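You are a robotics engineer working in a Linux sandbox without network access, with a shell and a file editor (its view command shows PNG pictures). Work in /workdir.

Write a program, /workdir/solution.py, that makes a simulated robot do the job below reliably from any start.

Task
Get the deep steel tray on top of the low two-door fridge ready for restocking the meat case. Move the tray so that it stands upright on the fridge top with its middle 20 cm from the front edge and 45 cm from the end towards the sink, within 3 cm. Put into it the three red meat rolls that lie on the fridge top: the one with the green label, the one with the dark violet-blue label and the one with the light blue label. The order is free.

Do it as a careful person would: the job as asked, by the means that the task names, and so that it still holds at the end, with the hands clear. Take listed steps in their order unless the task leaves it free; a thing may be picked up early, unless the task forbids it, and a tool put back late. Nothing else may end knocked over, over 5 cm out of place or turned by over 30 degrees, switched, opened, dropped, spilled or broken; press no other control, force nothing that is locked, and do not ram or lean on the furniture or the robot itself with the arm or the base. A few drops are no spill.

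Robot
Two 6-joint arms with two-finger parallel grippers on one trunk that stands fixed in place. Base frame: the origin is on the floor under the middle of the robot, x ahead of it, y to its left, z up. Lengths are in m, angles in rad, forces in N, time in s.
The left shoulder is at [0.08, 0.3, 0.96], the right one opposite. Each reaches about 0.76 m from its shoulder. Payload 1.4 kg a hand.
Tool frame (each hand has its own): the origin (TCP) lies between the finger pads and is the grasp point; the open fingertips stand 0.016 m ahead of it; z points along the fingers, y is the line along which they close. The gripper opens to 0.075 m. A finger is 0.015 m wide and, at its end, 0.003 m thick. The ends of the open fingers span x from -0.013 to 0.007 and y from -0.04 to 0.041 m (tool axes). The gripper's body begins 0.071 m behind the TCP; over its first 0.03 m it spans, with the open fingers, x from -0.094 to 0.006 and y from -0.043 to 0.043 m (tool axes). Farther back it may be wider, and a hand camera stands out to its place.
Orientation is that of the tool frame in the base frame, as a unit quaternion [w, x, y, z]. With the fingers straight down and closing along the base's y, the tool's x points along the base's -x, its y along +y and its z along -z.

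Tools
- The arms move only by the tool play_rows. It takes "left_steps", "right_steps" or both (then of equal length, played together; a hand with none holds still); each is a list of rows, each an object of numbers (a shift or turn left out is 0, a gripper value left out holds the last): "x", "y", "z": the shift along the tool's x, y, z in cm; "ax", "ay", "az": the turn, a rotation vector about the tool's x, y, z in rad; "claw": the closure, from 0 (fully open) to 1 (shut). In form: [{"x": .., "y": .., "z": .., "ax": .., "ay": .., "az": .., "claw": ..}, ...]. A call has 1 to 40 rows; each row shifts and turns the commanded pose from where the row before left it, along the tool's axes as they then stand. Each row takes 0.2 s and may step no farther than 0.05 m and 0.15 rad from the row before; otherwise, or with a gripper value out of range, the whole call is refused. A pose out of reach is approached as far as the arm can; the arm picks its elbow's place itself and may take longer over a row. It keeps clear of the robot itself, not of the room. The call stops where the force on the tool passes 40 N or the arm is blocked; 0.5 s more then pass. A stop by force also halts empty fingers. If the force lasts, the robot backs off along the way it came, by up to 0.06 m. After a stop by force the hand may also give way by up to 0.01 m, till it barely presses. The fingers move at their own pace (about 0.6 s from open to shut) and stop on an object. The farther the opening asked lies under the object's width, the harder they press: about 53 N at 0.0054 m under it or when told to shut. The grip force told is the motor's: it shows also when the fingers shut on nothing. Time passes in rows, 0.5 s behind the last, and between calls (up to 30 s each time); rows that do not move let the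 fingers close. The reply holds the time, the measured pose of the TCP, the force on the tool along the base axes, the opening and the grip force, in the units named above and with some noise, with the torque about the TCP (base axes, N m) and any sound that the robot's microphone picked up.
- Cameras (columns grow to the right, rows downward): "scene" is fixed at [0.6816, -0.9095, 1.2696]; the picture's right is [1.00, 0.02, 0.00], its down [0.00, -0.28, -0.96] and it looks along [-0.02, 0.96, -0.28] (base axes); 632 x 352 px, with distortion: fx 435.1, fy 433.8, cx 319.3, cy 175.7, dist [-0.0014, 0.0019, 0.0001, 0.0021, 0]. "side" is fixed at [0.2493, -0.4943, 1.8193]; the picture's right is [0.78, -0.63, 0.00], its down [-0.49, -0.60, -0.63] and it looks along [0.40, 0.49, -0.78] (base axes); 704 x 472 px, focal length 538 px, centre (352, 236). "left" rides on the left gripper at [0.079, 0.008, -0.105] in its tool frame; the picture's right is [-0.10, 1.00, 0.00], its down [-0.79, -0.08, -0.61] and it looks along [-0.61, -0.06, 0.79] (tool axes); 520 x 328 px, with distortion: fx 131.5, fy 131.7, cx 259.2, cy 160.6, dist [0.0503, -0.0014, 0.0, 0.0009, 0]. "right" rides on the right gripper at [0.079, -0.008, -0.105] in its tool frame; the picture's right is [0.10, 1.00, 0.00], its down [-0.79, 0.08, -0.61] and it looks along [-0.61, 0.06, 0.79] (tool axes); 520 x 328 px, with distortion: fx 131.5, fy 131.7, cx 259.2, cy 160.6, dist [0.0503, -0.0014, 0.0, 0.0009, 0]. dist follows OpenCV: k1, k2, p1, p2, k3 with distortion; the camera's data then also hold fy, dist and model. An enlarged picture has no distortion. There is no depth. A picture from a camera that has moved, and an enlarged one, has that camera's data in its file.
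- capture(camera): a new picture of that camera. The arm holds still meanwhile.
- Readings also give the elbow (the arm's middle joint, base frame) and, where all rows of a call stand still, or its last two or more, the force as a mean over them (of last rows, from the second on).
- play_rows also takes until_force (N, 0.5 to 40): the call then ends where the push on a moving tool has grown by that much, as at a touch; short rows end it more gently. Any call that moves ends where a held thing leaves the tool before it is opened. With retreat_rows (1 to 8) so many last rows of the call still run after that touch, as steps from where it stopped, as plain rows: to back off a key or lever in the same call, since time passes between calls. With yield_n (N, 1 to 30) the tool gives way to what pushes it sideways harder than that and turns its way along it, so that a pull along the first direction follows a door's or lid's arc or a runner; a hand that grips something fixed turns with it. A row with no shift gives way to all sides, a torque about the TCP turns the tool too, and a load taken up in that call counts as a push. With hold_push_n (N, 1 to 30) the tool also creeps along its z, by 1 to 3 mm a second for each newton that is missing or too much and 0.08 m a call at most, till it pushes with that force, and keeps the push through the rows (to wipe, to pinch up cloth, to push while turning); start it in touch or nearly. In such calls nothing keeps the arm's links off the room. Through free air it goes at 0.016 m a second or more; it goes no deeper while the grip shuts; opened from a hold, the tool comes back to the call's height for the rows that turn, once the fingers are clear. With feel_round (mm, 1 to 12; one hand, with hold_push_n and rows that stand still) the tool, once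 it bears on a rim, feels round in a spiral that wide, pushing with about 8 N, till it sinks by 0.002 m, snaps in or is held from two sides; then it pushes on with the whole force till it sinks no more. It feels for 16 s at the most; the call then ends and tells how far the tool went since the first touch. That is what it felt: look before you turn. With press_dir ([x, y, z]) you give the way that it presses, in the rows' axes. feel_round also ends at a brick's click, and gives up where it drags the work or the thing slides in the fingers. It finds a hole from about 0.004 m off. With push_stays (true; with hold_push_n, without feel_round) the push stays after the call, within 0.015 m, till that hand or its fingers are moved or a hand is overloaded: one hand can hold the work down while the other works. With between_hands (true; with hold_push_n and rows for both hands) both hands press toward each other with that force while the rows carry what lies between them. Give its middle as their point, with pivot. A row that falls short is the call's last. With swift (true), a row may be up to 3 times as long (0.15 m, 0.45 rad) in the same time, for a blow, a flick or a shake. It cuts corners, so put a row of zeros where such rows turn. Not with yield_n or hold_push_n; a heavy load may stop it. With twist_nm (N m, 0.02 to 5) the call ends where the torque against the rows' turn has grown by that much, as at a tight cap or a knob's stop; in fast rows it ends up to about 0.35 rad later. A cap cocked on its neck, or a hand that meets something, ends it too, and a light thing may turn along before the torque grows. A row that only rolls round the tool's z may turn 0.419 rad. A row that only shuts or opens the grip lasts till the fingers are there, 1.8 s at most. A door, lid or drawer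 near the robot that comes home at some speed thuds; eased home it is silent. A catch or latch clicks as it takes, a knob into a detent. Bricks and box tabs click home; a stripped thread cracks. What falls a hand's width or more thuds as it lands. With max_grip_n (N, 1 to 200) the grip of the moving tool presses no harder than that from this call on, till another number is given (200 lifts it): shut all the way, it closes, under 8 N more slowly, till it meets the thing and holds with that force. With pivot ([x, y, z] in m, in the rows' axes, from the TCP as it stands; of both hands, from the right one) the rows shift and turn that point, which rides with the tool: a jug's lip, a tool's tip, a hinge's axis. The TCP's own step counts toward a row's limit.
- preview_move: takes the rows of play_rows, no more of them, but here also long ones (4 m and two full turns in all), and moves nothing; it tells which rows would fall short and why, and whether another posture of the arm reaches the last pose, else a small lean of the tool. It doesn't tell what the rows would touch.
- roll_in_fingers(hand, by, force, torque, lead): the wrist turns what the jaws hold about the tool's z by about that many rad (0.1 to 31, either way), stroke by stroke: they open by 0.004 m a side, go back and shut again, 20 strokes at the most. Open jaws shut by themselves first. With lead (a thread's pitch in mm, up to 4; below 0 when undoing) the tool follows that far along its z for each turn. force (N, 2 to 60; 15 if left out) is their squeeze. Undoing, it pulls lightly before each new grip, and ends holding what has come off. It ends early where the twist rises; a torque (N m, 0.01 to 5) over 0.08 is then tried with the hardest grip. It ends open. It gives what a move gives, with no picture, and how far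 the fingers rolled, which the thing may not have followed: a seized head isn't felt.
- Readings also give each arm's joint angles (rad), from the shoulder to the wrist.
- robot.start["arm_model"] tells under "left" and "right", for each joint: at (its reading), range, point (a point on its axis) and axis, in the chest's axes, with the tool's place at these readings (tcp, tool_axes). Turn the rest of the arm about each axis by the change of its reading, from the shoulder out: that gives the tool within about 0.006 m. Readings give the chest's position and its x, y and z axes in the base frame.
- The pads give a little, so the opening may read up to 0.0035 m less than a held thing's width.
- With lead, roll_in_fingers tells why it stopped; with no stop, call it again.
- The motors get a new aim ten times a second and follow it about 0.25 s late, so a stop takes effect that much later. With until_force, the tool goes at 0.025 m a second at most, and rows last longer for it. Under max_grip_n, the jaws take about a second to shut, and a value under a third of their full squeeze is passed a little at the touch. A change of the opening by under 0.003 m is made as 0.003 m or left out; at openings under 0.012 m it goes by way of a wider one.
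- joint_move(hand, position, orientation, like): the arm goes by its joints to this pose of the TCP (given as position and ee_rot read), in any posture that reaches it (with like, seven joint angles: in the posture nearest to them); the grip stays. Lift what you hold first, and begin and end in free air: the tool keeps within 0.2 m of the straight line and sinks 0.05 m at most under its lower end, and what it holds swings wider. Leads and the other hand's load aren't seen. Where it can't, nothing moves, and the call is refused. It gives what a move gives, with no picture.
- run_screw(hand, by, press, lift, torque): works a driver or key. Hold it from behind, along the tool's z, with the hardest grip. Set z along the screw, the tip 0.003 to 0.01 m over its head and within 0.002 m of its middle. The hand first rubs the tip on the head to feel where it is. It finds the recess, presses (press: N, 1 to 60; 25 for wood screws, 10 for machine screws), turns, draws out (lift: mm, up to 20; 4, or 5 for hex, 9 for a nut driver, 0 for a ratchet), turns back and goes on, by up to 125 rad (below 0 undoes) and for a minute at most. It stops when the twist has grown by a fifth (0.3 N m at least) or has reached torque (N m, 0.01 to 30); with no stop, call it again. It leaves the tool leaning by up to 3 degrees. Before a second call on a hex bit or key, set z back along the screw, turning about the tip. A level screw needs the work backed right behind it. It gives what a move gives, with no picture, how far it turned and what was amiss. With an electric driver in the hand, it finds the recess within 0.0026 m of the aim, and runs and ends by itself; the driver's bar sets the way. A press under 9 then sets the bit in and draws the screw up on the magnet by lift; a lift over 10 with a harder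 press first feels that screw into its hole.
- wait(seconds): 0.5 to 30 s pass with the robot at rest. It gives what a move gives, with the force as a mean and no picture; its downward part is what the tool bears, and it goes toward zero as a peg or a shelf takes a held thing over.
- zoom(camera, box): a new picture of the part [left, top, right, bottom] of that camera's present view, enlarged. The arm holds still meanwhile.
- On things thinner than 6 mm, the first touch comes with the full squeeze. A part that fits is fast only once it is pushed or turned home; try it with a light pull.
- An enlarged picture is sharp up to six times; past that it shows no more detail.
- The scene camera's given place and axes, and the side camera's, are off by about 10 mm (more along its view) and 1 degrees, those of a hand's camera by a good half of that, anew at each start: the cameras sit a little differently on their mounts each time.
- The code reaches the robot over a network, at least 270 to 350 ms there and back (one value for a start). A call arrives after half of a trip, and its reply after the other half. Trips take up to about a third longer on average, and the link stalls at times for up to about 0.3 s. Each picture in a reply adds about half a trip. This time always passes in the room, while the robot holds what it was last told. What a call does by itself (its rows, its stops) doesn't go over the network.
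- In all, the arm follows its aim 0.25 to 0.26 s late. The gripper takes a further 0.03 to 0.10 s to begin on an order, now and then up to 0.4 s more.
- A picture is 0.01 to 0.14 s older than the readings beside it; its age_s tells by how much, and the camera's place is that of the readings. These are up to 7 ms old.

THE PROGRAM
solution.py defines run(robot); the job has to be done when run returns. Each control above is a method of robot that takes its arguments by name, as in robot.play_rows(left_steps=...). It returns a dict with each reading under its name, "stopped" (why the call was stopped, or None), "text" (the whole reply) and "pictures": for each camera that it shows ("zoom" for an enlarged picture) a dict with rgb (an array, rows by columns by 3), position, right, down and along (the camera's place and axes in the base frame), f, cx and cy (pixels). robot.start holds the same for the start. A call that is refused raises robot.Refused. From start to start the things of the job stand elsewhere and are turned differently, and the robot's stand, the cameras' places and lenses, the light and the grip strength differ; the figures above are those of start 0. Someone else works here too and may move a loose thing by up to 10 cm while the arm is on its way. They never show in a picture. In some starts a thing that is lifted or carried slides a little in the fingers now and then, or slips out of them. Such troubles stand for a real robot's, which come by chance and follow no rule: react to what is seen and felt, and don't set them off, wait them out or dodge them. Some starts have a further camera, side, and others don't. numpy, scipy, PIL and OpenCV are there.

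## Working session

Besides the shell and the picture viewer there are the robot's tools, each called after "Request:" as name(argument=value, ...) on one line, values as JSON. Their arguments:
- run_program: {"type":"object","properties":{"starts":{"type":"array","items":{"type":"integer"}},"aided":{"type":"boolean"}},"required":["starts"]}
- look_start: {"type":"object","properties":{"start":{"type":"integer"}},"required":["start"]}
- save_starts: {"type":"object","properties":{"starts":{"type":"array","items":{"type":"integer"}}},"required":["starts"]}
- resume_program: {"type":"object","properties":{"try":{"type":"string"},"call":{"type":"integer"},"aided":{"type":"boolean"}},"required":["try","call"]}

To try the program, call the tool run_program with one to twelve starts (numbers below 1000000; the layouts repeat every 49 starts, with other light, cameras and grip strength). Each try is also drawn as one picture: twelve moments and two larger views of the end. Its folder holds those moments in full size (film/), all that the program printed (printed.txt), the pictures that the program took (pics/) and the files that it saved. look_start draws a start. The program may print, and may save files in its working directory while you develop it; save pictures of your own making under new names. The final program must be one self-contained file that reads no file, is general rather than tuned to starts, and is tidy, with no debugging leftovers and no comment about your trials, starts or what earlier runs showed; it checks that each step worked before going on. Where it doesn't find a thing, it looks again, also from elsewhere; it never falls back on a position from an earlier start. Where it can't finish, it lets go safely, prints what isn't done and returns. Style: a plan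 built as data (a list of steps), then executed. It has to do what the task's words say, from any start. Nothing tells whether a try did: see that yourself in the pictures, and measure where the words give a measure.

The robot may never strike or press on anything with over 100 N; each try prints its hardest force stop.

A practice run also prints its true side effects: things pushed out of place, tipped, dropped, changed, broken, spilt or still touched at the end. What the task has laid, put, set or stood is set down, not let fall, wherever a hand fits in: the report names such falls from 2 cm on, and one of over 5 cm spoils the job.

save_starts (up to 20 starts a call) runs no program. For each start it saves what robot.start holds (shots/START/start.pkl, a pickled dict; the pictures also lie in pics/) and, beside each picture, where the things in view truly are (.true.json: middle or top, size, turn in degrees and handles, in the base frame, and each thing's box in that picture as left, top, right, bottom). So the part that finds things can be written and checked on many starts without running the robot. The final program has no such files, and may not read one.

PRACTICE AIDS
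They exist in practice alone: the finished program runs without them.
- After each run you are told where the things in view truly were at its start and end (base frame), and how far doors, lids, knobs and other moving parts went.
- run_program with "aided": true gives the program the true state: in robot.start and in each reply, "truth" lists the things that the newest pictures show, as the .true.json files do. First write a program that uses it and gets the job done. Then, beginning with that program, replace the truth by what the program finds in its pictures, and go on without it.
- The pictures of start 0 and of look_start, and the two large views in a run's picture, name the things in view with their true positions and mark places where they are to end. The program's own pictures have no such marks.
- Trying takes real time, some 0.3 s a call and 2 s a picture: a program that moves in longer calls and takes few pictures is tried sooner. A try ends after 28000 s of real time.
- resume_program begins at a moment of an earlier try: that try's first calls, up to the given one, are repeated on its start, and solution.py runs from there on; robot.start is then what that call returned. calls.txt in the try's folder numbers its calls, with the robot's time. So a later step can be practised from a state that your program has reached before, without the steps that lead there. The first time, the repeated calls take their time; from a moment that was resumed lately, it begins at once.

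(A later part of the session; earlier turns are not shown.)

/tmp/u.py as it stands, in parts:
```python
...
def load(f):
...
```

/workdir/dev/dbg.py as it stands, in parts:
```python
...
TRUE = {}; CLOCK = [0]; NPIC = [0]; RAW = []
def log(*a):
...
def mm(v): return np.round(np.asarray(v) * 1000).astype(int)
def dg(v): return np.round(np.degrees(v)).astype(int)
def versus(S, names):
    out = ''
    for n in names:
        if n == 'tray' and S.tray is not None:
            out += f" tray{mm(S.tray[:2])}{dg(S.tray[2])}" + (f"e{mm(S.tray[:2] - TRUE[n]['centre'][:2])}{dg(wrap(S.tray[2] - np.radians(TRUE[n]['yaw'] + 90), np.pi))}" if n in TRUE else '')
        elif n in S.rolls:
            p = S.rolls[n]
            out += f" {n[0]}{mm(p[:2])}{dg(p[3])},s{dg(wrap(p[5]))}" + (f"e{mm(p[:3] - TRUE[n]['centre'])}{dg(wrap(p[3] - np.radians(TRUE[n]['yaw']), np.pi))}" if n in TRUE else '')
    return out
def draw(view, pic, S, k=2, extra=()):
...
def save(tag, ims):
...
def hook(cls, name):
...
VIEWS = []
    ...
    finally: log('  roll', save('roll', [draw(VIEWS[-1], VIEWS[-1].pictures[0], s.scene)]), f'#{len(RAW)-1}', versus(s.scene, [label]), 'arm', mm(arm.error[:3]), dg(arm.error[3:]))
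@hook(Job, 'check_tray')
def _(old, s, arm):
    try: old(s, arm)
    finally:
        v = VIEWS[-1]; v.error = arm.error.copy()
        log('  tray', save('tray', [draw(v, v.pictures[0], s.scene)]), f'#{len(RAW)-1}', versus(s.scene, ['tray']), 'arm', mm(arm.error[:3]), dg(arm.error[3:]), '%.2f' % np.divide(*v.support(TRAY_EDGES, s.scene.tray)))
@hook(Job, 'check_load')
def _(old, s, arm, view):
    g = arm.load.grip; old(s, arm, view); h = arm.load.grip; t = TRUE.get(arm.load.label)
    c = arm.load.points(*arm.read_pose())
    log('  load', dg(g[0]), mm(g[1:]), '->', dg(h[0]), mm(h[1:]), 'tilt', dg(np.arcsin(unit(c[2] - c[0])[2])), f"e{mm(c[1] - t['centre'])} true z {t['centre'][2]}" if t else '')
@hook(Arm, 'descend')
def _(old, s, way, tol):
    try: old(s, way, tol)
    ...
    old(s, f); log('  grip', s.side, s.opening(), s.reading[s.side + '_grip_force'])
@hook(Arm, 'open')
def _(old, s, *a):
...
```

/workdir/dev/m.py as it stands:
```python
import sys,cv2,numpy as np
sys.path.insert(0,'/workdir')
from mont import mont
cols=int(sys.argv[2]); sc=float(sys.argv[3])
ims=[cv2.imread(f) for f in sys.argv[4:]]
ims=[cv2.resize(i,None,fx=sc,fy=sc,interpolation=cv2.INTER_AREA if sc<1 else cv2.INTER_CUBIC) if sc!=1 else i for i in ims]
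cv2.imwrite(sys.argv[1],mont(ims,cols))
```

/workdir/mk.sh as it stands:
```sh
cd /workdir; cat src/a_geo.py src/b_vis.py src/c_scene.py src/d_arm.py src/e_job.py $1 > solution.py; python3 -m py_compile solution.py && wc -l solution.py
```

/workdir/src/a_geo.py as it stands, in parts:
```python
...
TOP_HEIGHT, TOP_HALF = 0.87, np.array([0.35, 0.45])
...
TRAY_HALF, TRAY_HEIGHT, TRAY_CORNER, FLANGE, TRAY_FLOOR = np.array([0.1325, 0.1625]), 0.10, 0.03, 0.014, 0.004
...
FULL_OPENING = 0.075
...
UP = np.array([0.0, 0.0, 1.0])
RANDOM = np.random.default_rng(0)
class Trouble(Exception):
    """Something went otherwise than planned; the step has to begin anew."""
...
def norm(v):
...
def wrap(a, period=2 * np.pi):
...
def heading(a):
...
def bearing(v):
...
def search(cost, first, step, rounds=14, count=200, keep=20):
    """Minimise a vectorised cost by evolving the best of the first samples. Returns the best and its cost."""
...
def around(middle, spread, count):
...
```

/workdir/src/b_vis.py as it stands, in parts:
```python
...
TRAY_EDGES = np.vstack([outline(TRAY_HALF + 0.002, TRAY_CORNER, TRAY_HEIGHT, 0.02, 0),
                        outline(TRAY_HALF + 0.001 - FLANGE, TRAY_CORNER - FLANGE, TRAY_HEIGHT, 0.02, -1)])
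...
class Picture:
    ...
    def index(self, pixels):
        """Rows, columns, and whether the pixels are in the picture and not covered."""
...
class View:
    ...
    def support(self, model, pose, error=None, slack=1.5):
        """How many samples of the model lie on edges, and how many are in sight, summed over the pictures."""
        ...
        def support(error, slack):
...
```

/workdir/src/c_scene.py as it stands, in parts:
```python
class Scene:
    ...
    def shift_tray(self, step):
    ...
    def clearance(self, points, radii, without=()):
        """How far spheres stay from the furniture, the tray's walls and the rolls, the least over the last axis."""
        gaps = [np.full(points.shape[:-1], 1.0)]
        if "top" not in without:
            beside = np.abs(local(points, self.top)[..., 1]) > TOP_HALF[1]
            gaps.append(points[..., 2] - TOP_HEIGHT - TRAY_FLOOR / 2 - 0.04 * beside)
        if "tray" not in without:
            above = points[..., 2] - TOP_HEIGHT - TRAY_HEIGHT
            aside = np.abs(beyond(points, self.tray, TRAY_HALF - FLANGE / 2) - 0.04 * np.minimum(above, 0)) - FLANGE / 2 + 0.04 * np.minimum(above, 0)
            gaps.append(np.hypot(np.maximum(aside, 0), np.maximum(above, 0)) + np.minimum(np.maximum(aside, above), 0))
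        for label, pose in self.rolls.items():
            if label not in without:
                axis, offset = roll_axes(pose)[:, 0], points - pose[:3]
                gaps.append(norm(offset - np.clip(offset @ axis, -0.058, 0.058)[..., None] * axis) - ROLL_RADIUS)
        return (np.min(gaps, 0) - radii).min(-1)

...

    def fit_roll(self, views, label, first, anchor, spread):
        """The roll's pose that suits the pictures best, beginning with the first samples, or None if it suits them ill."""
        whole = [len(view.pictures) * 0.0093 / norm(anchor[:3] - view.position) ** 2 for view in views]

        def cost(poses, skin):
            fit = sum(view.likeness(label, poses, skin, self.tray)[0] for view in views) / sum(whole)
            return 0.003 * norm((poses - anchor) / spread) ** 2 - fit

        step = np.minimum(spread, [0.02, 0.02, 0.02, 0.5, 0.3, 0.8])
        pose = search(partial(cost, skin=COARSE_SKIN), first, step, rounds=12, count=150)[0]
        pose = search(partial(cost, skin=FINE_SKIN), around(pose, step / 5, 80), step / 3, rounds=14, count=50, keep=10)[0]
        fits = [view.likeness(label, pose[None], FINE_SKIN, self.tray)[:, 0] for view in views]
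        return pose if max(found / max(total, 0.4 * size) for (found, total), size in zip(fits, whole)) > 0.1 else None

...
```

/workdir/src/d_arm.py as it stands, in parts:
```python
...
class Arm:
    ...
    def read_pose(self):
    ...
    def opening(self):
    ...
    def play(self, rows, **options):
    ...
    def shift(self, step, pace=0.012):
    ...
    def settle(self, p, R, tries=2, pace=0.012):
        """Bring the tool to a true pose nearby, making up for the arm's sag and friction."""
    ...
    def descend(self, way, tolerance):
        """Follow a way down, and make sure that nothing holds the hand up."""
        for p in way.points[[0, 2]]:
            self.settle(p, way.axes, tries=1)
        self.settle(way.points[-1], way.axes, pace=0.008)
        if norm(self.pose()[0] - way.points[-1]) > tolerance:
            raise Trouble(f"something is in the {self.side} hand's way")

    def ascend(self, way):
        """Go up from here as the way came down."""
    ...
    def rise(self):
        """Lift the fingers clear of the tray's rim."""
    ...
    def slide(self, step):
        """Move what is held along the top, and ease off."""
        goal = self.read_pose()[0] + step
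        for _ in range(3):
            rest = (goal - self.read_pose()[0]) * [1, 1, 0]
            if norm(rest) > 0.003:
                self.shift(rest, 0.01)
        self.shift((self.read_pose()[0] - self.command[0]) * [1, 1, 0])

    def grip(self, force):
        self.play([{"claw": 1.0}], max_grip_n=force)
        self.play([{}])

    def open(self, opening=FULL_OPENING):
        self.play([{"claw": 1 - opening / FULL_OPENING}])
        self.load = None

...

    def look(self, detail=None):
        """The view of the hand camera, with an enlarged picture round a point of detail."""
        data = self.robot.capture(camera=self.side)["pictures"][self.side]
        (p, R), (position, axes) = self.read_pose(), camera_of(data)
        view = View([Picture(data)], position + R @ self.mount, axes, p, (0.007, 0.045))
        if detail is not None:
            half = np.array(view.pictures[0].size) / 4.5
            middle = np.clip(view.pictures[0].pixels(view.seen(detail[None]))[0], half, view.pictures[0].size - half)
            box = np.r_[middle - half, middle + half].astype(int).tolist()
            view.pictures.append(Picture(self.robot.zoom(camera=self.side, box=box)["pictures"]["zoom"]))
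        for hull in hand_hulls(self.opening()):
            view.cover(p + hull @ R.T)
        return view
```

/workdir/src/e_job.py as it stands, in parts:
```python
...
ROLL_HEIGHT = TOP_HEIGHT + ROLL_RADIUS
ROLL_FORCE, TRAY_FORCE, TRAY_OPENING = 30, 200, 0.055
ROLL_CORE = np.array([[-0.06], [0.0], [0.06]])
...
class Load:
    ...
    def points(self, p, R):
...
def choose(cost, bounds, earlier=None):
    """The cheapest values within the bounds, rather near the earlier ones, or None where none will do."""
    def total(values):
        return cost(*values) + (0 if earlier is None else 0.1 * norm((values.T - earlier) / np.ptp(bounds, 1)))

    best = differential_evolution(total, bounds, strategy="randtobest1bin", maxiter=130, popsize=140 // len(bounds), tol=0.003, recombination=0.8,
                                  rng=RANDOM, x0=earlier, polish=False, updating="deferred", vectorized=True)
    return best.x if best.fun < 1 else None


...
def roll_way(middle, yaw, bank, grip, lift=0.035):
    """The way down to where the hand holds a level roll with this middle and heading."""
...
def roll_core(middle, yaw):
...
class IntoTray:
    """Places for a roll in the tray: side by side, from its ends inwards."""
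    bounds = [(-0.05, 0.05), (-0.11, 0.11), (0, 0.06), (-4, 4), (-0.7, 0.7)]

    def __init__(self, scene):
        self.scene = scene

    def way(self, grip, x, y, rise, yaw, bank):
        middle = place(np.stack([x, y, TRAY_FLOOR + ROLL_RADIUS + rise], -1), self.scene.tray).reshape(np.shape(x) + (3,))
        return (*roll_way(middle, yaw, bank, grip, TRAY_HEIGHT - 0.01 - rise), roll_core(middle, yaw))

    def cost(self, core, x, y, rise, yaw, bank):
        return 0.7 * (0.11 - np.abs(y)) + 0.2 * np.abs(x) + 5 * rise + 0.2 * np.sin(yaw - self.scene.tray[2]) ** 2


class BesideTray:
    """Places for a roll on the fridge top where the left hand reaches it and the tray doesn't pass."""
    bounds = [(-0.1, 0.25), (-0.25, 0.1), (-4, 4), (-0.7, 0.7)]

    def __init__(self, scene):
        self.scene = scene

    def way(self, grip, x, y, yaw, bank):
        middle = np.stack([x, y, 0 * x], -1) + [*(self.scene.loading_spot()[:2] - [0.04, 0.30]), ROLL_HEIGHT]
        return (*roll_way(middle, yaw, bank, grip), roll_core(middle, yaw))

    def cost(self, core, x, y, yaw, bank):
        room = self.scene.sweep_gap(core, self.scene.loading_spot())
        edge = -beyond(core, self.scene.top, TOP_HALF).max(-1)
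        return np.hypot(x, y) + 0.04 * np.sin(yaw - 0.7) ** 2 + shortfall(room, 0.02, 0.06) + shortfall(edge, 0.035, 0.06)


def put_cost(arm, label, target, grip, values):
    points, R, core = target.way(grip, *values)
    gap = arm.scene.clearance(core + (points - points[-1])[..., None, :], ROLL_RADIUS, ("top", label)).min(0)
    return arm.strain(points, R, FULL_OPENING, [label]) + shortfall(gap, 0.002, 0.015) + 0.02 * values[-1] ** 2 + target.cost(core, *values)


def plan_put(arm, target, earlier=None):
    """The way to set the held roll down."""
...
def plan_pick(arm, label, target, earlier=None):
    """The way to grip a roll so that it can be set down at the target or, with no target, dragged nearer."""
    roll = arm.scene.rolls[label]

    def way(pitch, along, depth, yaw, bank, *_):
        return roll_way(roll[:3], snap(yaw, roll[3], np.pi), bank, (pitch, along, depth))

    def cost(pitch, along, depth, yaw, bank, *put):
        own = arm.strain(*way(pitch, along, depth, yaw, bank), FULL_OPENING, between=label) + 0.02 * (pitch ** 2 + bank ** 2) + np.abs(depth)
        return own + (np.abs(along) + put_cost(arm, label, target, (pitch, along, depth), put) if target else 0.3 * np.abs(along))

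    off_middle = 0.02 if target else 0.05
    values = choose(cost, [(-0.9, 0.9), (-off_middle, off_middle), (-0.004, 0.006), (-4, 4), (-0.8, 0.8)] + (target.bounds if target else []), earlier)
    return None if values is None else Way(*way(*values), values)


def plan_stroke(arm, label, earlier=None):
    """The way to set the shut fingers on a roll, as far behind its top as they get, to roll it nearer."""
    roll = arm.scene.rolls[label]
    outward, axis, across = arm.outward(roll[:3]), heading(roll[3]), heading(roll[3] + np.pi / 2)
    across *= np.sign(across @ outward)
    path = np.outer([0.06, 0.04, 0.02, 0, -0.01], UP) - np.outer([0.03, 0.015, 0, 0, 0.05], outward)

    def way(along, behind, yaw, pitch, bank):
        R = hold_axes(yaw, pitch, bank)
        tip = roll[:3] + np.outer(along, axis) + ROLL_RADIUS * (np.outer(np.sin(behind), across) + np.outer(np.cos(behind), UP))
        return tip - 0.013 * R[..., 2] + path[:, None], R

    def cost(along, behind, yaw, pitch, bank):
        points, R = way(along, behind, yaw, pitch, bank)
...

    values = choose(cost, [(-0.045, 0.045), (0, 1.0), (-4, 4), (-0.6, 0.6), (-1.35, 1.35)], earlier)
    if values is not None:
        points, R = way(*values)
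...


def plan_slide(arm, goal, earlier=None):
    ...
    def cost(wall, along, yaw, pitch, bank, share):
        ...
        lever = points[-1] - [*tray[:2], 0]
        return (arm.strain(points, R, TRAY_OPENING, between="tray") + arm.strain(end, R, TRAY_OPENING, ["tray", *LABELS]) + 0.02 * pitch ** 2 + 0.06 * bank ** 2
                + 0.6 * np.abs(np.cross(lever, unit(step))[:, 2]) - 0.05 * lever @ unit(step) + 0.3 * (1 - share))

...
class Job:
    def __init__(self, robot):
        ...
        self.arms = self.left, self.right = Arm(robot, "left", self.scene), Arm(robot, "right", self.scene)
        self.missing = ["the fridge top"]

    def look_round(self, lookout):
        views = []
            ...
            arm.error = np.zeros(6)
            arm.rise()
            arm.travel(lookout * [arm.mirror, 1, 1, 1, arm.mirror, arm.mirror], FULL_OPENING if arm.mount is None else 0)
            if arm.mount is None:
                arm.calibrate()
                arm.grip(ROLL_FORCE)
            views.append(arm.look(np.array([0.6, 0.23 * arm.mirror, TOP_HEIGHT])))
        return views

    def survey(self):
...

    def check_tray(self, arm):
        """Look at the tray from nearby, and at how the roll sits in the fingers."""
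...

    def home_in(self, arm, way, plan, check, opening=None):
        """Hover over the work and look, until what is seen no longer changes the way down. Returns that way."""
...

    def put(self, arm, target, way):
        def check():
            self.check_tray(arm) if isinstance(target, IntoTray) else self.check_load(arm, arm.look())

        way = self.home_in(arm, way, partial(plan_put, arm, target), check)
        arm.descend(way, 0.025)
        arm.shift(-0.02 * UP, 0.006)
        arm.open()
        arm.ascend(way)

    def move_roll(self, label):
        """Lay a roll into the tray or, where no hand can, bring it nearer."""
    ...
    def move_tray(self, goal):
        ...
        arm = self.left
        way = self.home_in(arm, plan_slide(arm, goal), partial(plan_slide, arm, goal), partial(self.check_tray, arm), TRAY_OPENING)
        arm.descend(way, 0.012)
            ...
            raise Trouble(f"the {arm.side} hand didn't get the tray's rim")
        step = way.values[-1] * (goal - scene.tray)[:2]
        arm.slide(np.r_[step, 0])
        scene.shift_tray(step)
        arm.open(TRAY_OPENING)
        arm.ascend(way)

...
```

```bash
cd /workdir && python3 - <<'E'
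s=open('src/e_job.py').read()
s=s.replace('''    off_middle = 0.02 if target else 0.05
    values = choose(cost, [(-0.9, 0.9), (-off_middle, off_middle), (-0.004, 0.006), (-4, 4), (-0.8, 0.8)] + (target.bounds if target else []), earlier)
''','''    pitch, along, depth = (target.steepest, 0.02, 0.008) if target else (1.1, 0.062, 0.012)
    values = choose(cost, [(-pitch, pitch), (-along, along), (-0.004, depth), (-4, 4), (-0.8, 0.8)] + (target.bounds if target else []), earlier)
''')
s=s.replace("    bounds = [(-0.05, 0.05), (-0.11, 0.11), (0, 0.06), (-4, 4), (-0.7, 0.7)]\n","    steepest, bounds = 0.5, [(-0.05, 0.05), (-0.11, 0.11), (0, 0.06), (-4, 4), (-0.7, 0.7)]\n")
s=s.replace("    bounds = [(-0.1, 0.25), (-0.25, 0.1), (-4, 4), (-0.7, 0.7)]\n","    steepest, bounds = 1.0, [(-0.1, 0.25), (-0.25, 0.1), (-4, 4), (-0.7, 0.7)]\n")
s=s.replace("[(-0.045, 0.045), (0, 1.0), (-4, 4)","[(-0.045, 0.045), (0, 0.01 + (across @ outward) ** 2), (-4, 4)")
s=s.replace("rng=RANDOM, x0=earlier,","rng=RANDOM, x0=None if earlier is None else np.clip(earlier, *(np.array(bounds) + [1e-6, -1e-6]).T),")
open('src/e_job.py','w').write(s)
E
sh mk.sh dev/dbg.py
```

```text
1231 solution.py
```

Request:
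run_program(starts=[0,33], aided=true)

```text
start 0: the program ran to its end; ended at 333 s after 167 calls; force stops 0; side effects: top green roll is still touched; picture: runs/012_start0/film.png
truly, at the start (base frame, m): steel pan middle [0.627, 0.284, 0.92], turned -90.0 degrees; bench fridge top top [0.698, 0.13, 0.87], turned -90.0 degrees; one-pound lean beef roll middle [0.56, -0.253, 0.901], turned -55.0 degrees; one-pound ground sirloin roll middle [0.404, -0.126, 0.901], turned 99.0 degrees; one-pound ground round roll middle [0.753, -0.152, 0.901], turned -13.0 degrees; left bench fridge door middle [0.37, 0.353, 0.546], turned to 0.0 degrees (shut 0.0, open 105.0); right bench fridge door middle [0.37, -0.093, 0.546], turned to 0.0 degrees (shut 0.0, open 105.0)
truly, at the end (base frame, m): steel pan middle [0.432, 0.079, 0.92], turned -100.0 degrees; bench fridge top top [0.698, 0.13, 0.87], turned -90.0 degrees; one-pound lean beef roll middle [0.427, -0.002, 0.969], turned -140.0 degrees; one-pound ground sirloin roll middle [0.445, -0.008, 0.905], turned -175.0 degrees; one-pound ground round roll middle [0.753, -0.152, 0.901], turned -13.0 degrees; right bench fridge door middle [0.37, -0.093, 0.546], turned to 0.0 degrees (shut 0.0, open 105.0)
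truly, parts that move: left bench fridge door turns from 0 (shut) to 105 (open) degrees: 0 at the start, 0 to 0 on the way, 0 at the end; right bench fridge door turns from 0 (shut) to 105 (open) degrees: 0 at the start, 0 to 0 on the way, 0 at the end; lid release turns from 0 (shut) to 14 (open) degrees: -0 at the start, -0 to -0 on the way, -0 at the end
While putting the roll with the green label into the tray: the left hand finds no way down
While putting the roll with the green label into the tray: the left hand finds no way down
CRASH

start 33: the program ran to its end; ended at 433 s after 210 calls; force stops 0; side effects: top green roll is still touched; picture: runs/012_start33/film.png
truly, at the start (base frame, m): steel pan middle [0.618, 0.292, 0.92], turned -90.0 degrees; bench fridge top top [0.698, 0.13, 0.87], turned -90.0 degrees; one-pound lean beef roll middle [0.476, -0.253, 0.901], turned -168.0 degrees; one-pound ground sirloin roll middle [0.477, -0.057, 0.901], turned -89.0 degrees; one-pound ground round roll middle [0.644, -0.163, 0.901], turned 120.0 degrees; left bench fridge door middle [0.37, 0.353, 0.546], turned to 0.0 degrees (shut 0.0, open 105.0); right bench fridge door middle [0.37, -0.093, 0.546], turned to 0.0 degrees (shut 0.0, open 105.0)
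truly, at the end (base frame, m): steel pan middle [0.484, 0.298, 0.92], turned -90.0 degrees; bench fridge top top [0.698, 0.13, 0.87], turned -90.0 degrees; one-pound lean beef roll middle [0.533, 0.263, 1.025], turned 144.0 degrees; one-pound ground sirloin roll middle [0.513, 0.404, 0.905], turned -5.0 degrees; one-pound ground round roll middle [0.644, -0.163, 0.901], turned 120.0 degrees
truly, parts that move: left bench fridge door turns from 0 (shut) to 105 (open) degrees: 0 at the start, 0 to 0 on the way, 0 at the end; right bench fridge door turns from 0 (shut) to 105 (open) degrees: 0 at the start, 0 to 0 on the way, 0 at the end
While putting the roll with the green label into the tray: the left hand finds no way down
While putting the roll with the green label into the tray: the left hand finds no way down
While putting the roll with the green label into the tray: the left hand finds no way down
CRASH
```

```bash
cd /workdir && cut -c1-260 runs/012_start0/log.txt; echo; cut -c1-260 runs/012_start33/log.txt | head -60; wc -l src/*
```

```text
   12   grip left 0.0 29.7
   25   grip right 0.0 28.5
   25 SURVEY d01 #1   tray[628 280]0e[ 1 -4]0 g[ 565 -252]-415,s18e[5 1 0]0 v[ 408 -130]-262,s16e[ 4 -4 -1]-1 l[ 755 -154]-13,s11e[ 2 -2 -1]0 top e[ 2 -1]-0.0
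   25 MOVE TRAY [490 300]
   40   tray d02 #2  tray[631 274]0e[  4 -10]0 arm [0 0 1] [-1  2  2] 0.61
   47   down left [3.202, -0.195, -2.146, 0.013, 0.221, 1.0] miss [ 0  0 -3] 1 cmd [ 1 -1 -2]
   50   grip left 0.0151 53.4
   56   slide [-141   26    0] [-142   23   -3] [ 0  0 -2]
   58   open left [366 320 958] [0 0 0] 0.0548
   65 SURVEY d03 #4   tray[488 298]-2e[ 4 -3]0 g[ 566 -252]-415,s19e[6 1 0]0 v[ 408 -129]-261,s17e[ 4 -3 -2]0 l[ 755 -154]-14,s10e[ 2 -2  0]-1 
   65 TAKE left violet-blue IntoTray
   79   roll d04 #5  v[ 405 -132]-260,s-18e[ 1 -6  0]1 arm [  4   2 -13] [3 2 2]
   88   down left [0.31, -0.0, 0.008, -2.271, 0.398, 0.0, -0.098, 0.0, -0.058, -0.221] miss [ 0  1 -4] 0 cmd [ 3 -1 -3]
   91   grip left 0.0626 26.1
  100   load 18 [0 8] -> 9 [1 0] tilt 9 e[ 1  0 13] true z 1.03
  100   tray d05 #6  tray[514 303]-2e[30  2]0 arm [0 0 5] [-2  1  0] 0.62
  104   load 9 [1 0] -> 10 [2 2] tilt -3 e[ 2  2 10] true z 1.005
  104   tray d06 #7  tray[524 294]-2e[40 -7]0 arm [ 0  0 -3] [-1  3  2] 0.53
  109   load 10 [2 2] -> 11 [1 2] tilt -1 e[ 2 -1 10] true z 1.015
  109   tray d07 #8  tray[528 304]-2e[44  3]0 arm [0 0 6] [-1  1 -2] 0.54
  118   down left [-0.009, -0.094, 0.0, 0.15, -0.391] miss [-5  1 14] 1 cmd [17 -6 -9]
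  121   open left [510 212 915] [ 9 -1 -8] 0.0745
  131 SURVEY d08 #10   tray[488 298]-2e[ 4 -3]0 g[ 566 -253]-415,s18e[6 0 0]0 v[518 213]-527,s62e[ 9 -4 -5]0 l[ 757 -153]-14,s14e[ 4 -1 -1]-1 
  131 TAKE right green BesideTray
  146   roll d09 #11  g[ 559 -256]-417,s2e[-1 -3  0]-2 arm [ 3 -2  1] [ 2 -4 -1]
  155   down right [0.474, 0.0, 0.005, -1.087, 0.119, 0.0, 0.0, 0.756, 0.0] miss [ 0 -1 -3] 0 cmd [ 0 -2 -4]
  158   grip right 0.0626 26.4
  167   load 27 [0 5] -> 27 [ 5 11] tilt -4 e[ 4 -5 -9] true z 0.972
  174   down right [0.0, -0.0, 0.756, 0.0] miss [-1 -1 -2] 0 cmd [12 12 18]
  177   open right [447   2 902] [ 0 -1  0] 0.0745
  187 SURVEY d10 #14   tray[488 298]-2e[ 4 -3]0 g[452   8]407,s17e[ 3 -1  0]2 v[518 213]-526,s60e[ 9 -4 -4]1 l[ 756 -153]-13,s14e[ 3 -1 -1]0 
  187 TAKE left green IntoTray
  200   roll d11 #15  g[452   3]405,s-10e[ 3 -6  0]0 arm [ 3  3 -3] [2 2 2]
  208   down left [0.263, -0.0, 0.008, -0.515, -0.183, 0.0, 0.094, 0.0, -0.058, 0.286] miss [ 0 -1  1] 1 cmd [ 1  2 -8]
  211   grip left 0.0618 26.3
  220   load 15 [0 8] -> 10 [ 2 16] tilt 6 e[ 6  4 -5] true z 1.021
  220   tray d12 #16  tray[516 309]-2e[32  8]0 arm [0 0 0] [1 2 2] 0.56
  224   load 10 [ 2 16] -> 16 [ 5 22] tilt -7 e[  6   7 -11] true z 1.024
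  224   tray d13 #17  tray[524 378]-2e[40 77]0 arm [0 0 2] [-3  4  2] 0.44
  229   load 16 [ 5 22] -> 12 [ 7 25] tilt 6 e[10 12 -7] true z 1.028
  229   tray d14 #18  tray[561 416]-2e[ 77 115]0 arm [0 0 5] [ 0 -1 -4] 0.33
  233   load 12 [ 7 25] -> 13 [ 7 24] tilt -3 e[ 9 14 -5] true z 1.014
  233   tray d15 #19  tray[667 560]-2e[183 259]0 arm [ 0  0 -4] [-3  2 -6] 0.43
  233 PRINT While putting the roll with the green label into the tray: the left hand finds no way down
  242   load 13 [ 7 24] -> 18 [ 3 21] tilt -9 e[  4 -10  -9] true z 0.976
  250   down left [-0.0, -0.0, -2.366, 0.27] miss [-3  1 -2] 0 cmd [10 -8 14]
  252   open left [447   5 913] [ 4 -3  1] 0.0748
  256   open left [451  18 980] [0 0 1] 0.0748
  257   open right [ 322 -367 1297] [-3 -2  1] 0.0751
  267 SURVEY d16 #22   tray[488 298]-2e[ 4 -3]0 g[452  14]591,s42e[ 6 -3  1]-1 v[518 213]554,s62e[ 9 -4 -4]1 l[ 756 -153]-13,s9e[ 3 -1  0]0 
  267 TAKE left green IntoTray
  282   roll d17 #23  g[447   9]593,s12e[ 1 -8  0]1 arm [ 3  1 -8] [1 2 2]
  290   down left [0.267, 0.0, 0.008, 1.78, -0.191, 0.0, 0.094, 0.0, -0.057, 0.274] miss [ 0  0 -2] 0 cmd [ 2  1 -4]
  292   grip left 0.0618 26.3
  301   load 15 [0 8] -> 13 [0 3] tilt 3 e[ 1  2 11] true z 1.022
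  301   tray d18 #24  tray[515 306]-2e[31  5]0 arm [ 0  0 -2] [0 2 2] 0.57
  306   load 13 [0 3] -> 11 [1 3] tilt 0 e[ 2  0 11] true z 1.011
  306   tray d19 #25  tray[525 384]-2e[41 83]0 arm [0 0 6] [-4  4  3] 0.46
  310   load 11 [1 3] -> 11 [-1  8] tilt 1 e[ 0  4 10] true z 1.002
  310   tray d20 #26  tray[584 422]-2e[100 121]0 arm [0 0 5] [-1 -2 -3] 0.38
  314   load 11 [-1  8] -> 17 [-9  6] tilt -7 e[-4  4 16] true z 1.0
  314   tray d21 #27  tray[664 426]-2e[180 125]0 arm [ 0  0 -5] [-1  2  0] 0.45
  314 PRINT While putting the roll with the green label into the tray: the left hand finds no way down
  324   load 17 [-9  6] -> 34 [3 6] tilt -13 e[ -2 -13   7] true z 0.973
  328   load 34 [3 6] -> 46 [12 -3] tilt -9 e[ 1 -7 12] true z 0.97
  332   load 46 [12 -3] -> 59 [  8 -12] tilt -9 e[-3 -7 20] true z 0.969
  332 Traceback (most recent call last):
  File "solution.py", line 1118, in run
    step.act()
    ~~~~~~~~^^
  File "solution.py", line 1046, in move_roll
    self.put(arm, target, plan_put(arm, target, way.values[5:]))
    ~~~~~~~~^^^^^^^^^^^^^^^^^^^^^^^^^^^^^^^^^^^^^^^^^^^^^^^^^^^^
  File "solution.py", line 1028, in put
    way = self.home_in(arm, way, partial(plan_put, arm, target), check)
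  File "solution.py", line 1013, in home_in
    raise Trouble(f"the {arm.side} hand finds no way down")
<run_path>.Trouble: the left hand finds no way down

During handling of the above exception, another exception occurred:

Traceback (most recent call last):
  File "solution.py", line 1228, in run
    try: plain_run(Spy(robot))
         ~~~~~~~~~^^^^^^^^^^^^
  File "solution.py", line 1121, in run
    job.let_go()
    ~~~~~~~~~~^^
  File "solution.py", line 1086, in let_go
    self.put(arm, target, plan_put(arm, target))
    ~~~~~~~~^^^^^^^^^^^^^^^^^^^^^^^^^^^^^^^^^^^^
  File "solution.py", line 1028, in put
    way = self.home_in(arm, way, partial(plan_put, arm, target), check)
  File "solution.py", line 1013, in home_in
    raise Trouble(f"the {arm.side} hand finds no way down")
<run_path>.Trouble: the left hand finds no way down

  332 cpu 68

   12   grip left 0.0 32.9
   25   grip right 0.0 31.9
   25 SURVEY d01 #1   tray[611 296]0e[-7  4]0 g[ 472 -248]193,s7e[-4  5  3]1 v[474 -53]-809,s6e[-3  4  0]0 l[ 642 -159]479,s11e[-2  4 -1]-1 top e[-6  6]0.2
   25 MOVE TRAY [481 299]
   43   tray d02 #2  tray[618 292]0e[0 0]0 arm [ 0  0 -2] [-4  3  2] 0.79
   50   down left [-2.667, -0.062, 2.923, 0.001, -0.201, 1.0] miss [ 0 -1 -1] 1 cmd [ 1  0 -5]
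   53   grip left 0.0157 55.9
   59   slide [-137    7    0] [-136    8   -1] [0 0 0]
   61   open left [359 306 964] [ 0  0 -3] 0.0546
   70 SURVEY d03 #4   tray[477 301]1e[-5  4]1 g[ 474 -248]193,s11e[-2  5  0]1 v[474 -52]-808,s7e[-3  5  0]1 l[ 644 -157]481,s9e[ 0  6 -1]1 
   70 TAKE left violet-blue IntoTray
   83   roll d04 #5  v[490 -72]-1168,s2e[ 13 -15   0]1 arm [17  1 -9] [0 6 4]
   89   roll d05 #6  v[474 -72]-1167,s1e[ -3 -15   0]2 arm [-1  1 -8] [2 5 3]
   98   down left [0.278, -0.0, 0.008, -1.794, 0.313, 0.0, 0.094, 0.0, 0.017, 0.224] miss [ 0  0 -2] 0 cmd [ 3 -1 -3]
  101   grip left 0.0623 28.5
  110   load 16 [0 8] -> 15 [ 2 20] tilt 5 e[ 8  4 -3] true z 1.031
  110   tray d06 #7  tray[506 302]1e[24  5]1 arm [ 0  0 -6] [-3  2  2] 0.60
  115   load 15 [ 2 20] -> 19 [ 1 23] tilt -6 e[ 4  4 -5] true z 1.03
  115   tray d07 #8  tray[517 307]1e[35 10]1 arm [0 0 0] [0 2 3] 0.59
  119   load 19 [ 1 23] -> 17 [ 2 23] tilt 2 e[ 8  5 -4] true z 1.021
  119   tray d08 #9  tray[548 309]1e[66 12]1 arm [ 0  0 -2] [0 1 1] 0.48
  124   load 17 [ 2 23] -> 16 [ 3 24] tilt -4 e[10  7 -5] true z 1.019
  124   tray d09 #10  tray[529 311]1e[47 14]1 arm [0 0 0] [1 1 1] 0.60
  132   down left [-0.003, 0.097, 0.0, -0.078, 0.444] miss [-7  2 -3] 2 cmd [20  3 16]
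  135   open left [516 400 921] [12 -3 -1] 0.0749
  144 SURVEY d10 #12   tray[480 303]0e[-4  5]0 g[ 474 -246]193,s5e[-2  7  0]1 v[508 409]-365,s3e[-5  5 -1]0 l[ 644 -157]480,s9e[ 0  6 -2]0 
  144 TAKE right green BesideTray
  158   roll d11 #13  g[ 472 -251]192,s8e[-4  2  0]0 arm [-6  0 -1] [ 0  1 -1]
  167   down right [0.303, 0.0, 0.003, 1.088, -0.0, 0.0, 0.0, 0.777, -0.0] miss [-1 -1 -2] 0 cmd [ 1  1 -3]
  169   grip right 0.0626 28.9
  177   load 17 [0 3] -> 14 [-2 -2] tilt 2 e[-1  2  6] true z 0.962
  183   down right [-0.004, -0.004, 0.79, -0.011] miss [-1 -1  4] 0 cmd [ 5  5 10]
  186   open right [445  -4 904] [ 4  4 -3] 0.0749
  196 SURVEY d12 #16   tray[480 302]0e[-4  4]0 g[442  -5]-133,s1e[-3  7  0]2 v[508 409]-366,s7e[-5  5 -1]-1 l[ 642 -158]482,s9e[-2  5  0]2 
  196 TAKE left green IntoTray
  209   roll d13 #17  g[446 -13]-136,s10e[ 1 -1  0]-1 arm [ 0 12 -3] [4 4 2]
  214   roll d14 #18  g[446 -17]-136,s8e[ 1 -5  0]-1 arm [ 3 10 -2] [4 4 1]
  222   down left [0.226, -0.0, 0.007, -1.394, 0.196, -0.001, -0.092, 0.0, 0.012, -0.32] miss [-1  0 -3] 0 cmd [ 0  0 -5]
  225   grip left 0.0612 28.7
  237   load 13 [0 7] -> 17 [ 5 14] tilt -1 e[  4  -9 -12] true z 1.028
  237   tray d15 #19  tray[509 243]0e[ 25 -55]0 arm [0 0 6] [ 0 -1  6] 0.35
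  242   load 17 [ 5 14] -> 19 [ 2 14] tilt -7 e[  1 -11 -12] true z 1.025
  242   tray d16 #20  tray[568 227]0e[ 84 -71]0 arm [0 0 3] [ 4  2 -6] 0.39
  247   load 19 [ 2 14] -> 21 [ 1 15] tilt -4 e[  6 -10  -5] true z 1.012
  247   tray d17 #21  tray[646 261]0e[162 -37]0 arm [ 0  0 -9] [-4  5  0] 0.58
  255   load 21 [ 1 15] -> 19 [ 4 16] tilt 1 e[15  1  8] true z 1.016
  255   tray d18 #22  tray[826 280]0e[342 -18]0 arm [ 0  0 -6] [-1  1  1] 0.63
  255 PRINT While putting the roll with the green label into the tray: the left hand finds no way down
  263   load 19 [ 4 16] -> 24 [ 2 15] tilt -3 e[ -1 -17  -8] true z 0.986
  270   down left [-0.0, -0.0, 0.756, -0.204] miss [-2  2 -6] 1 cmd [11 -5 15]
  273   open left [440  -1 907] [ 4 -3  1] 0.0749
  276   open left [426 -10 972] [0 0 0] 0.0749
  278   open right [ 320 -368 1298] [ 0 -2  0] 0.0749
  289 SURVEY d19 #25   tray[480 303]0e[-4  5]0 g[439  19]-315,s-14e[-3  4  1]1 v[507 409]-5,s8e[-6  5  1]0 l[ 643 -158]479,s10e[-1  5 -1]-1 
  289 TAKE left green IntoTray
  303   roll d20 #26  g[441  16]-315,s-19e[-1  1  0]1 arm [-1 16 -1] [-1  4  3]
  311   down left [0.266, -0.0, 0.008, 1.367, -0.148, 0.0, -0.093, 0.0, 0.013, -0.248] miss [0 0 2] 1 cmd [ 1  2 -2]
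  314   grip left 0.0619 27.9
  322   load 15 [0 8] -> 16 [-1 14] tilt 3 e[ 2 -6 -5] true z 1.023
  322   tray d21 #27  tray[539 337]0e[55 39]0 arm [0 0 3] [0 2 1] 0.57
  168 src/a_geo.py
  284 src/b_vis.py
  115 src/c_scene.py
  206 src/d_arm.py
  351 src/e_job.py
 1124 total
```

```bash
cd /workdir/runs/012_start0 && python3 ../../dev/m.py /tmp/m.png 2 0.8 d02* d04* d05* d07* d12* d13*
```

```text
(no output)
```

View /tmp/m.png

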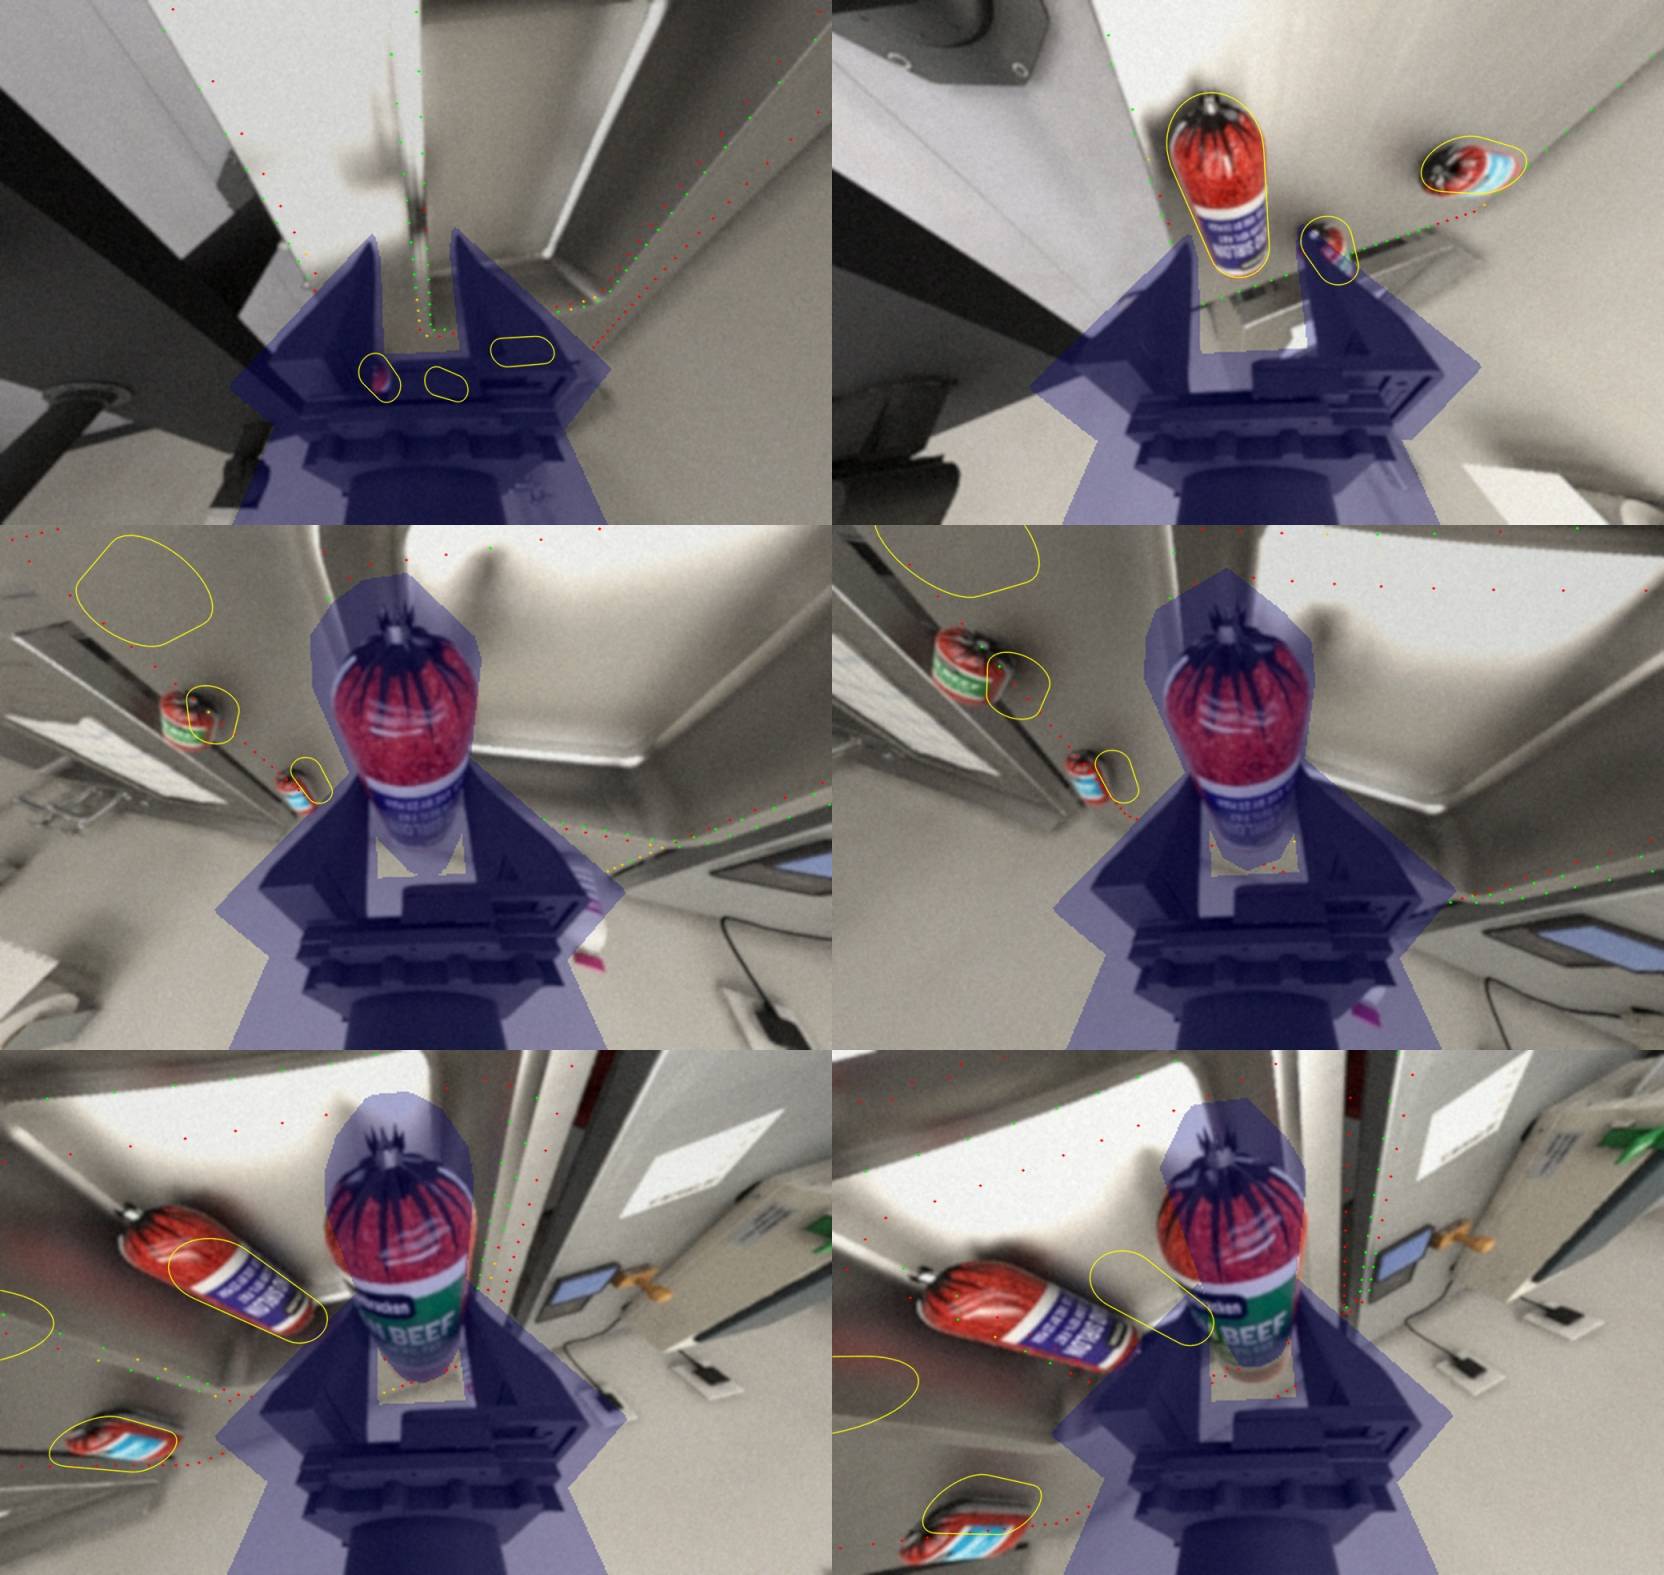

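```bash
cd /workdir && python3 - <<'E'
s=open('src/e_job.py').read()
a=s.index("    def check_tray(self, arm):");b=s.index("    def home_in")
s=s[:a]+'''    def check_tray(self):
        """Look with the right hand, which rests at its lookout, where the tray stands now."""
        view = self.right.look(np.r_[self.scene.tray[:2], TOP_HEIGHT + TRAY_HEIGHT], 3)
        view.error = self.watch.error
        if not self.scene.track_tray(view):
            raise Trouble("the tray isn't where it was")

'''+s[b:]
a=s.index("    def put(self");b=s.index("    def move_roll")
s=s[:a]+'''    def put(self, arm, target, way):
        arm.error = np.zeros(6)
        way = self.home_in(arm, way, partial(plan_put, arm, target), self.check_tray if isinstance(target, IntoTray) else lambda: None)
        arm.descend(way, 0.025)
        arm.shift(-0.02 * UP, 0.006)
        arm.release()
        arm.ascend(way)

'''+s[b:]
s=s.replace("partial(self.check_tray, arm), TRAY_OPENING)","self.check_tray, FULL_OPENING)")
s=s.replace("TRAY_OPENING, between","FULL_OPENING, between").replace("TRAY_OPENING, [","FULL_OPENING, [").replace("ROLL_FORCE, TRAY_FORCE, TRAY_OPENING = 30, 200, 0.055","ROLL_FORCE, TRAY_FORCE = 30, 200")
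s=s.replace("        arm.open(TRAY_OPENING)\n","        arm.release()\n").replace("                arm.open()\n                arm.ascend","                arm.release()\n                arm.ascend")
s=s.replace("        step = way.values[-1] * (goal","        self.check_tray()\n        step = way.values[-1] * (goal")
s=s.replace("        return views\n","        self.watch = views[-1]\n        return views\n")
s=s.replace('''        self.missing = ["the fridge top"]''','''        self.missing = ["the fridge top"]
        self.watch = None    # the right hand's view from the lookout where it rests''')
s=s.replace("0.02 * (pitch ** 2 + bank ** 2) + np.abs(depth)","0.02 * (pitch ** 2 + bank ** 2) + 3 * np.abs(depth)")
s=s.replace('''        return (*roll_way(middle, yaw, bank, grip, TRAY_HEIGHT - 0.01 - rise), roll_core(middle, yaw))''','''        points, R = roll_way(middle, yaw, bank, grip, TRAY_HEIGHT - 0.01 - rise)
        points[:3] -= np.multiply.outer(0.2 * y, heading(self.scene.tray[2] + np.pi / 2))
        return points, R, roll_core(middle, yaw)''')
s=s.replace('''                arm.rise()
                target = BesideTray(self.scene)
                self.put(arm, target, plan_put(arm, target))
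            arm.open()''','''                try:
                    arm.rise()
                    self.put(arm, BesideTray(self.scene), plan_put(arm, BesideTray(self.scene)))
                except Trouble:
                    arm.shift((ROLL_HEIGHT - 0.02 - arm.read_pose()[0][2]) * UP, 0.006)
            if arm.load or arm.opening() > 0.003:
                arm.release()''')
open('src/e_job.py','w').write(s)

s=open('src/d_arm.py').read()
s=s.replace('''        """Move what is held along the top, and ease off."""''','''        """Move what is held along the top."""''')
s=s.replace('''        self.shift((self.read_pose()[0] - self.command[0]) * [1, 1, 0])

    def grip''','''
    def grip''')
s=s.replace('''    def open(self, opening=FULL_OPENING):
        self.play([{"claw": 1 - opening / FULL_OPENING}])
''','''    def release(self):
        """Ease off sideways, then open the fingers."""
        self.shift((self.read_pose()[0] - self.command[0]) * [1, 1, 0])
        self.play([{"claw": 0.0}])
''')
s=s.replace("def look(self, detail=None):","def look(self, detail=None, enlargement=2.25):").replace("size) / 4.5","size) / (2 * enlargement)")
s=s.replace("self.settle(way.points[-1], way.axes, pace=0.008)","self.settle(way.points[-1], way.axes, tries=1 if self.load else 2, pace=0.008)")
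open('src/d_arm.py','w').write(s)

s=open('src/c_scene.py').read()
s=s.replace("TOP_HEIGHT - TRAY_FLOOR / 2 - 0.04 * beside","TOP_HEIGHT + 0.002 - 0.04 * beside")
s=s.replace('''    def fit_roll(''','''    def track_tray(self, view):
        """Follow the tray in a view whose error is known. Tells whether it is found."""
        def cost(poses, slack):
            return 0.5 * norm((poses - self.tray) / spread) ** 2 - view.support(TRAY_EDGES, poses, None, slack)[0]

        spread = np.array([0.06, 0.06, 0.15])
        starts = [self.tray, search(partial(cost, slack=4.0), around(self.tray, spread, 3000), spread / 3, rounds=8)[0]]
        pose = search(partial(cost, slack=1.5), np.vstack([around(start, spread / 8, 200) for start in starts]), spread / 10)[0]
        found, total = view.support(TRAY_EDGES, pose)
        if found < 0.3 * total:
            return False
        self.shift_tray(pose[:2] - self.tray[:2])
        self.tray = pose
        return True

    def fit_roll(''')
open('src/c_scene.py','w').write(s)

s=open('dev/dbg.py').read()
a=s.index("@hook(Job, 'check_tray')");b=s.index("@hook(Arm, 'descend')")
s=s[:a]+'''@hook(Job, 'check_tray')
def _(old, s):
    try: old(s)
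    finally:
        v = VIEWS[-1]
        log('  tray', save('tray', [draw(v, v.pictures[-1], s.scene)]), f'#{len(RAW)-1}', versus(s.scene, ['tray']), '%.2f' % np.divide(*v.support(TRAY_EDGES, s.scene.tray)))
@hook(Arm, 'go')
def _(old, s, *a):
    old(s, *a)
    if s.load and TRUE:
        s.look(); c = s.load.points(*s.read_pose()); t = TRUE[s.load.label]
        log('  load', f'#{len(RAW)-1}', f"e{mm(c[1] - t['centre'])}", dg(wrap(bearing(c[2] - c[0]) - np.radians(t['yaw']), np.pi)), 'foot', mm(np.array(t['foot_top_z']) - t['centre'][2]), s.opening())
'''+s[b:]
s=s.replace("@hook(Arm, 'open')","@hook(Arm, 'release')").replace("{dg(p[3])},s","{dg(wrap(p[3]))},s")
open('dev/dbg.py','w').write(s)
E
sh mk.sh dev/dbg.py
```

```text
1235 solution.py
```

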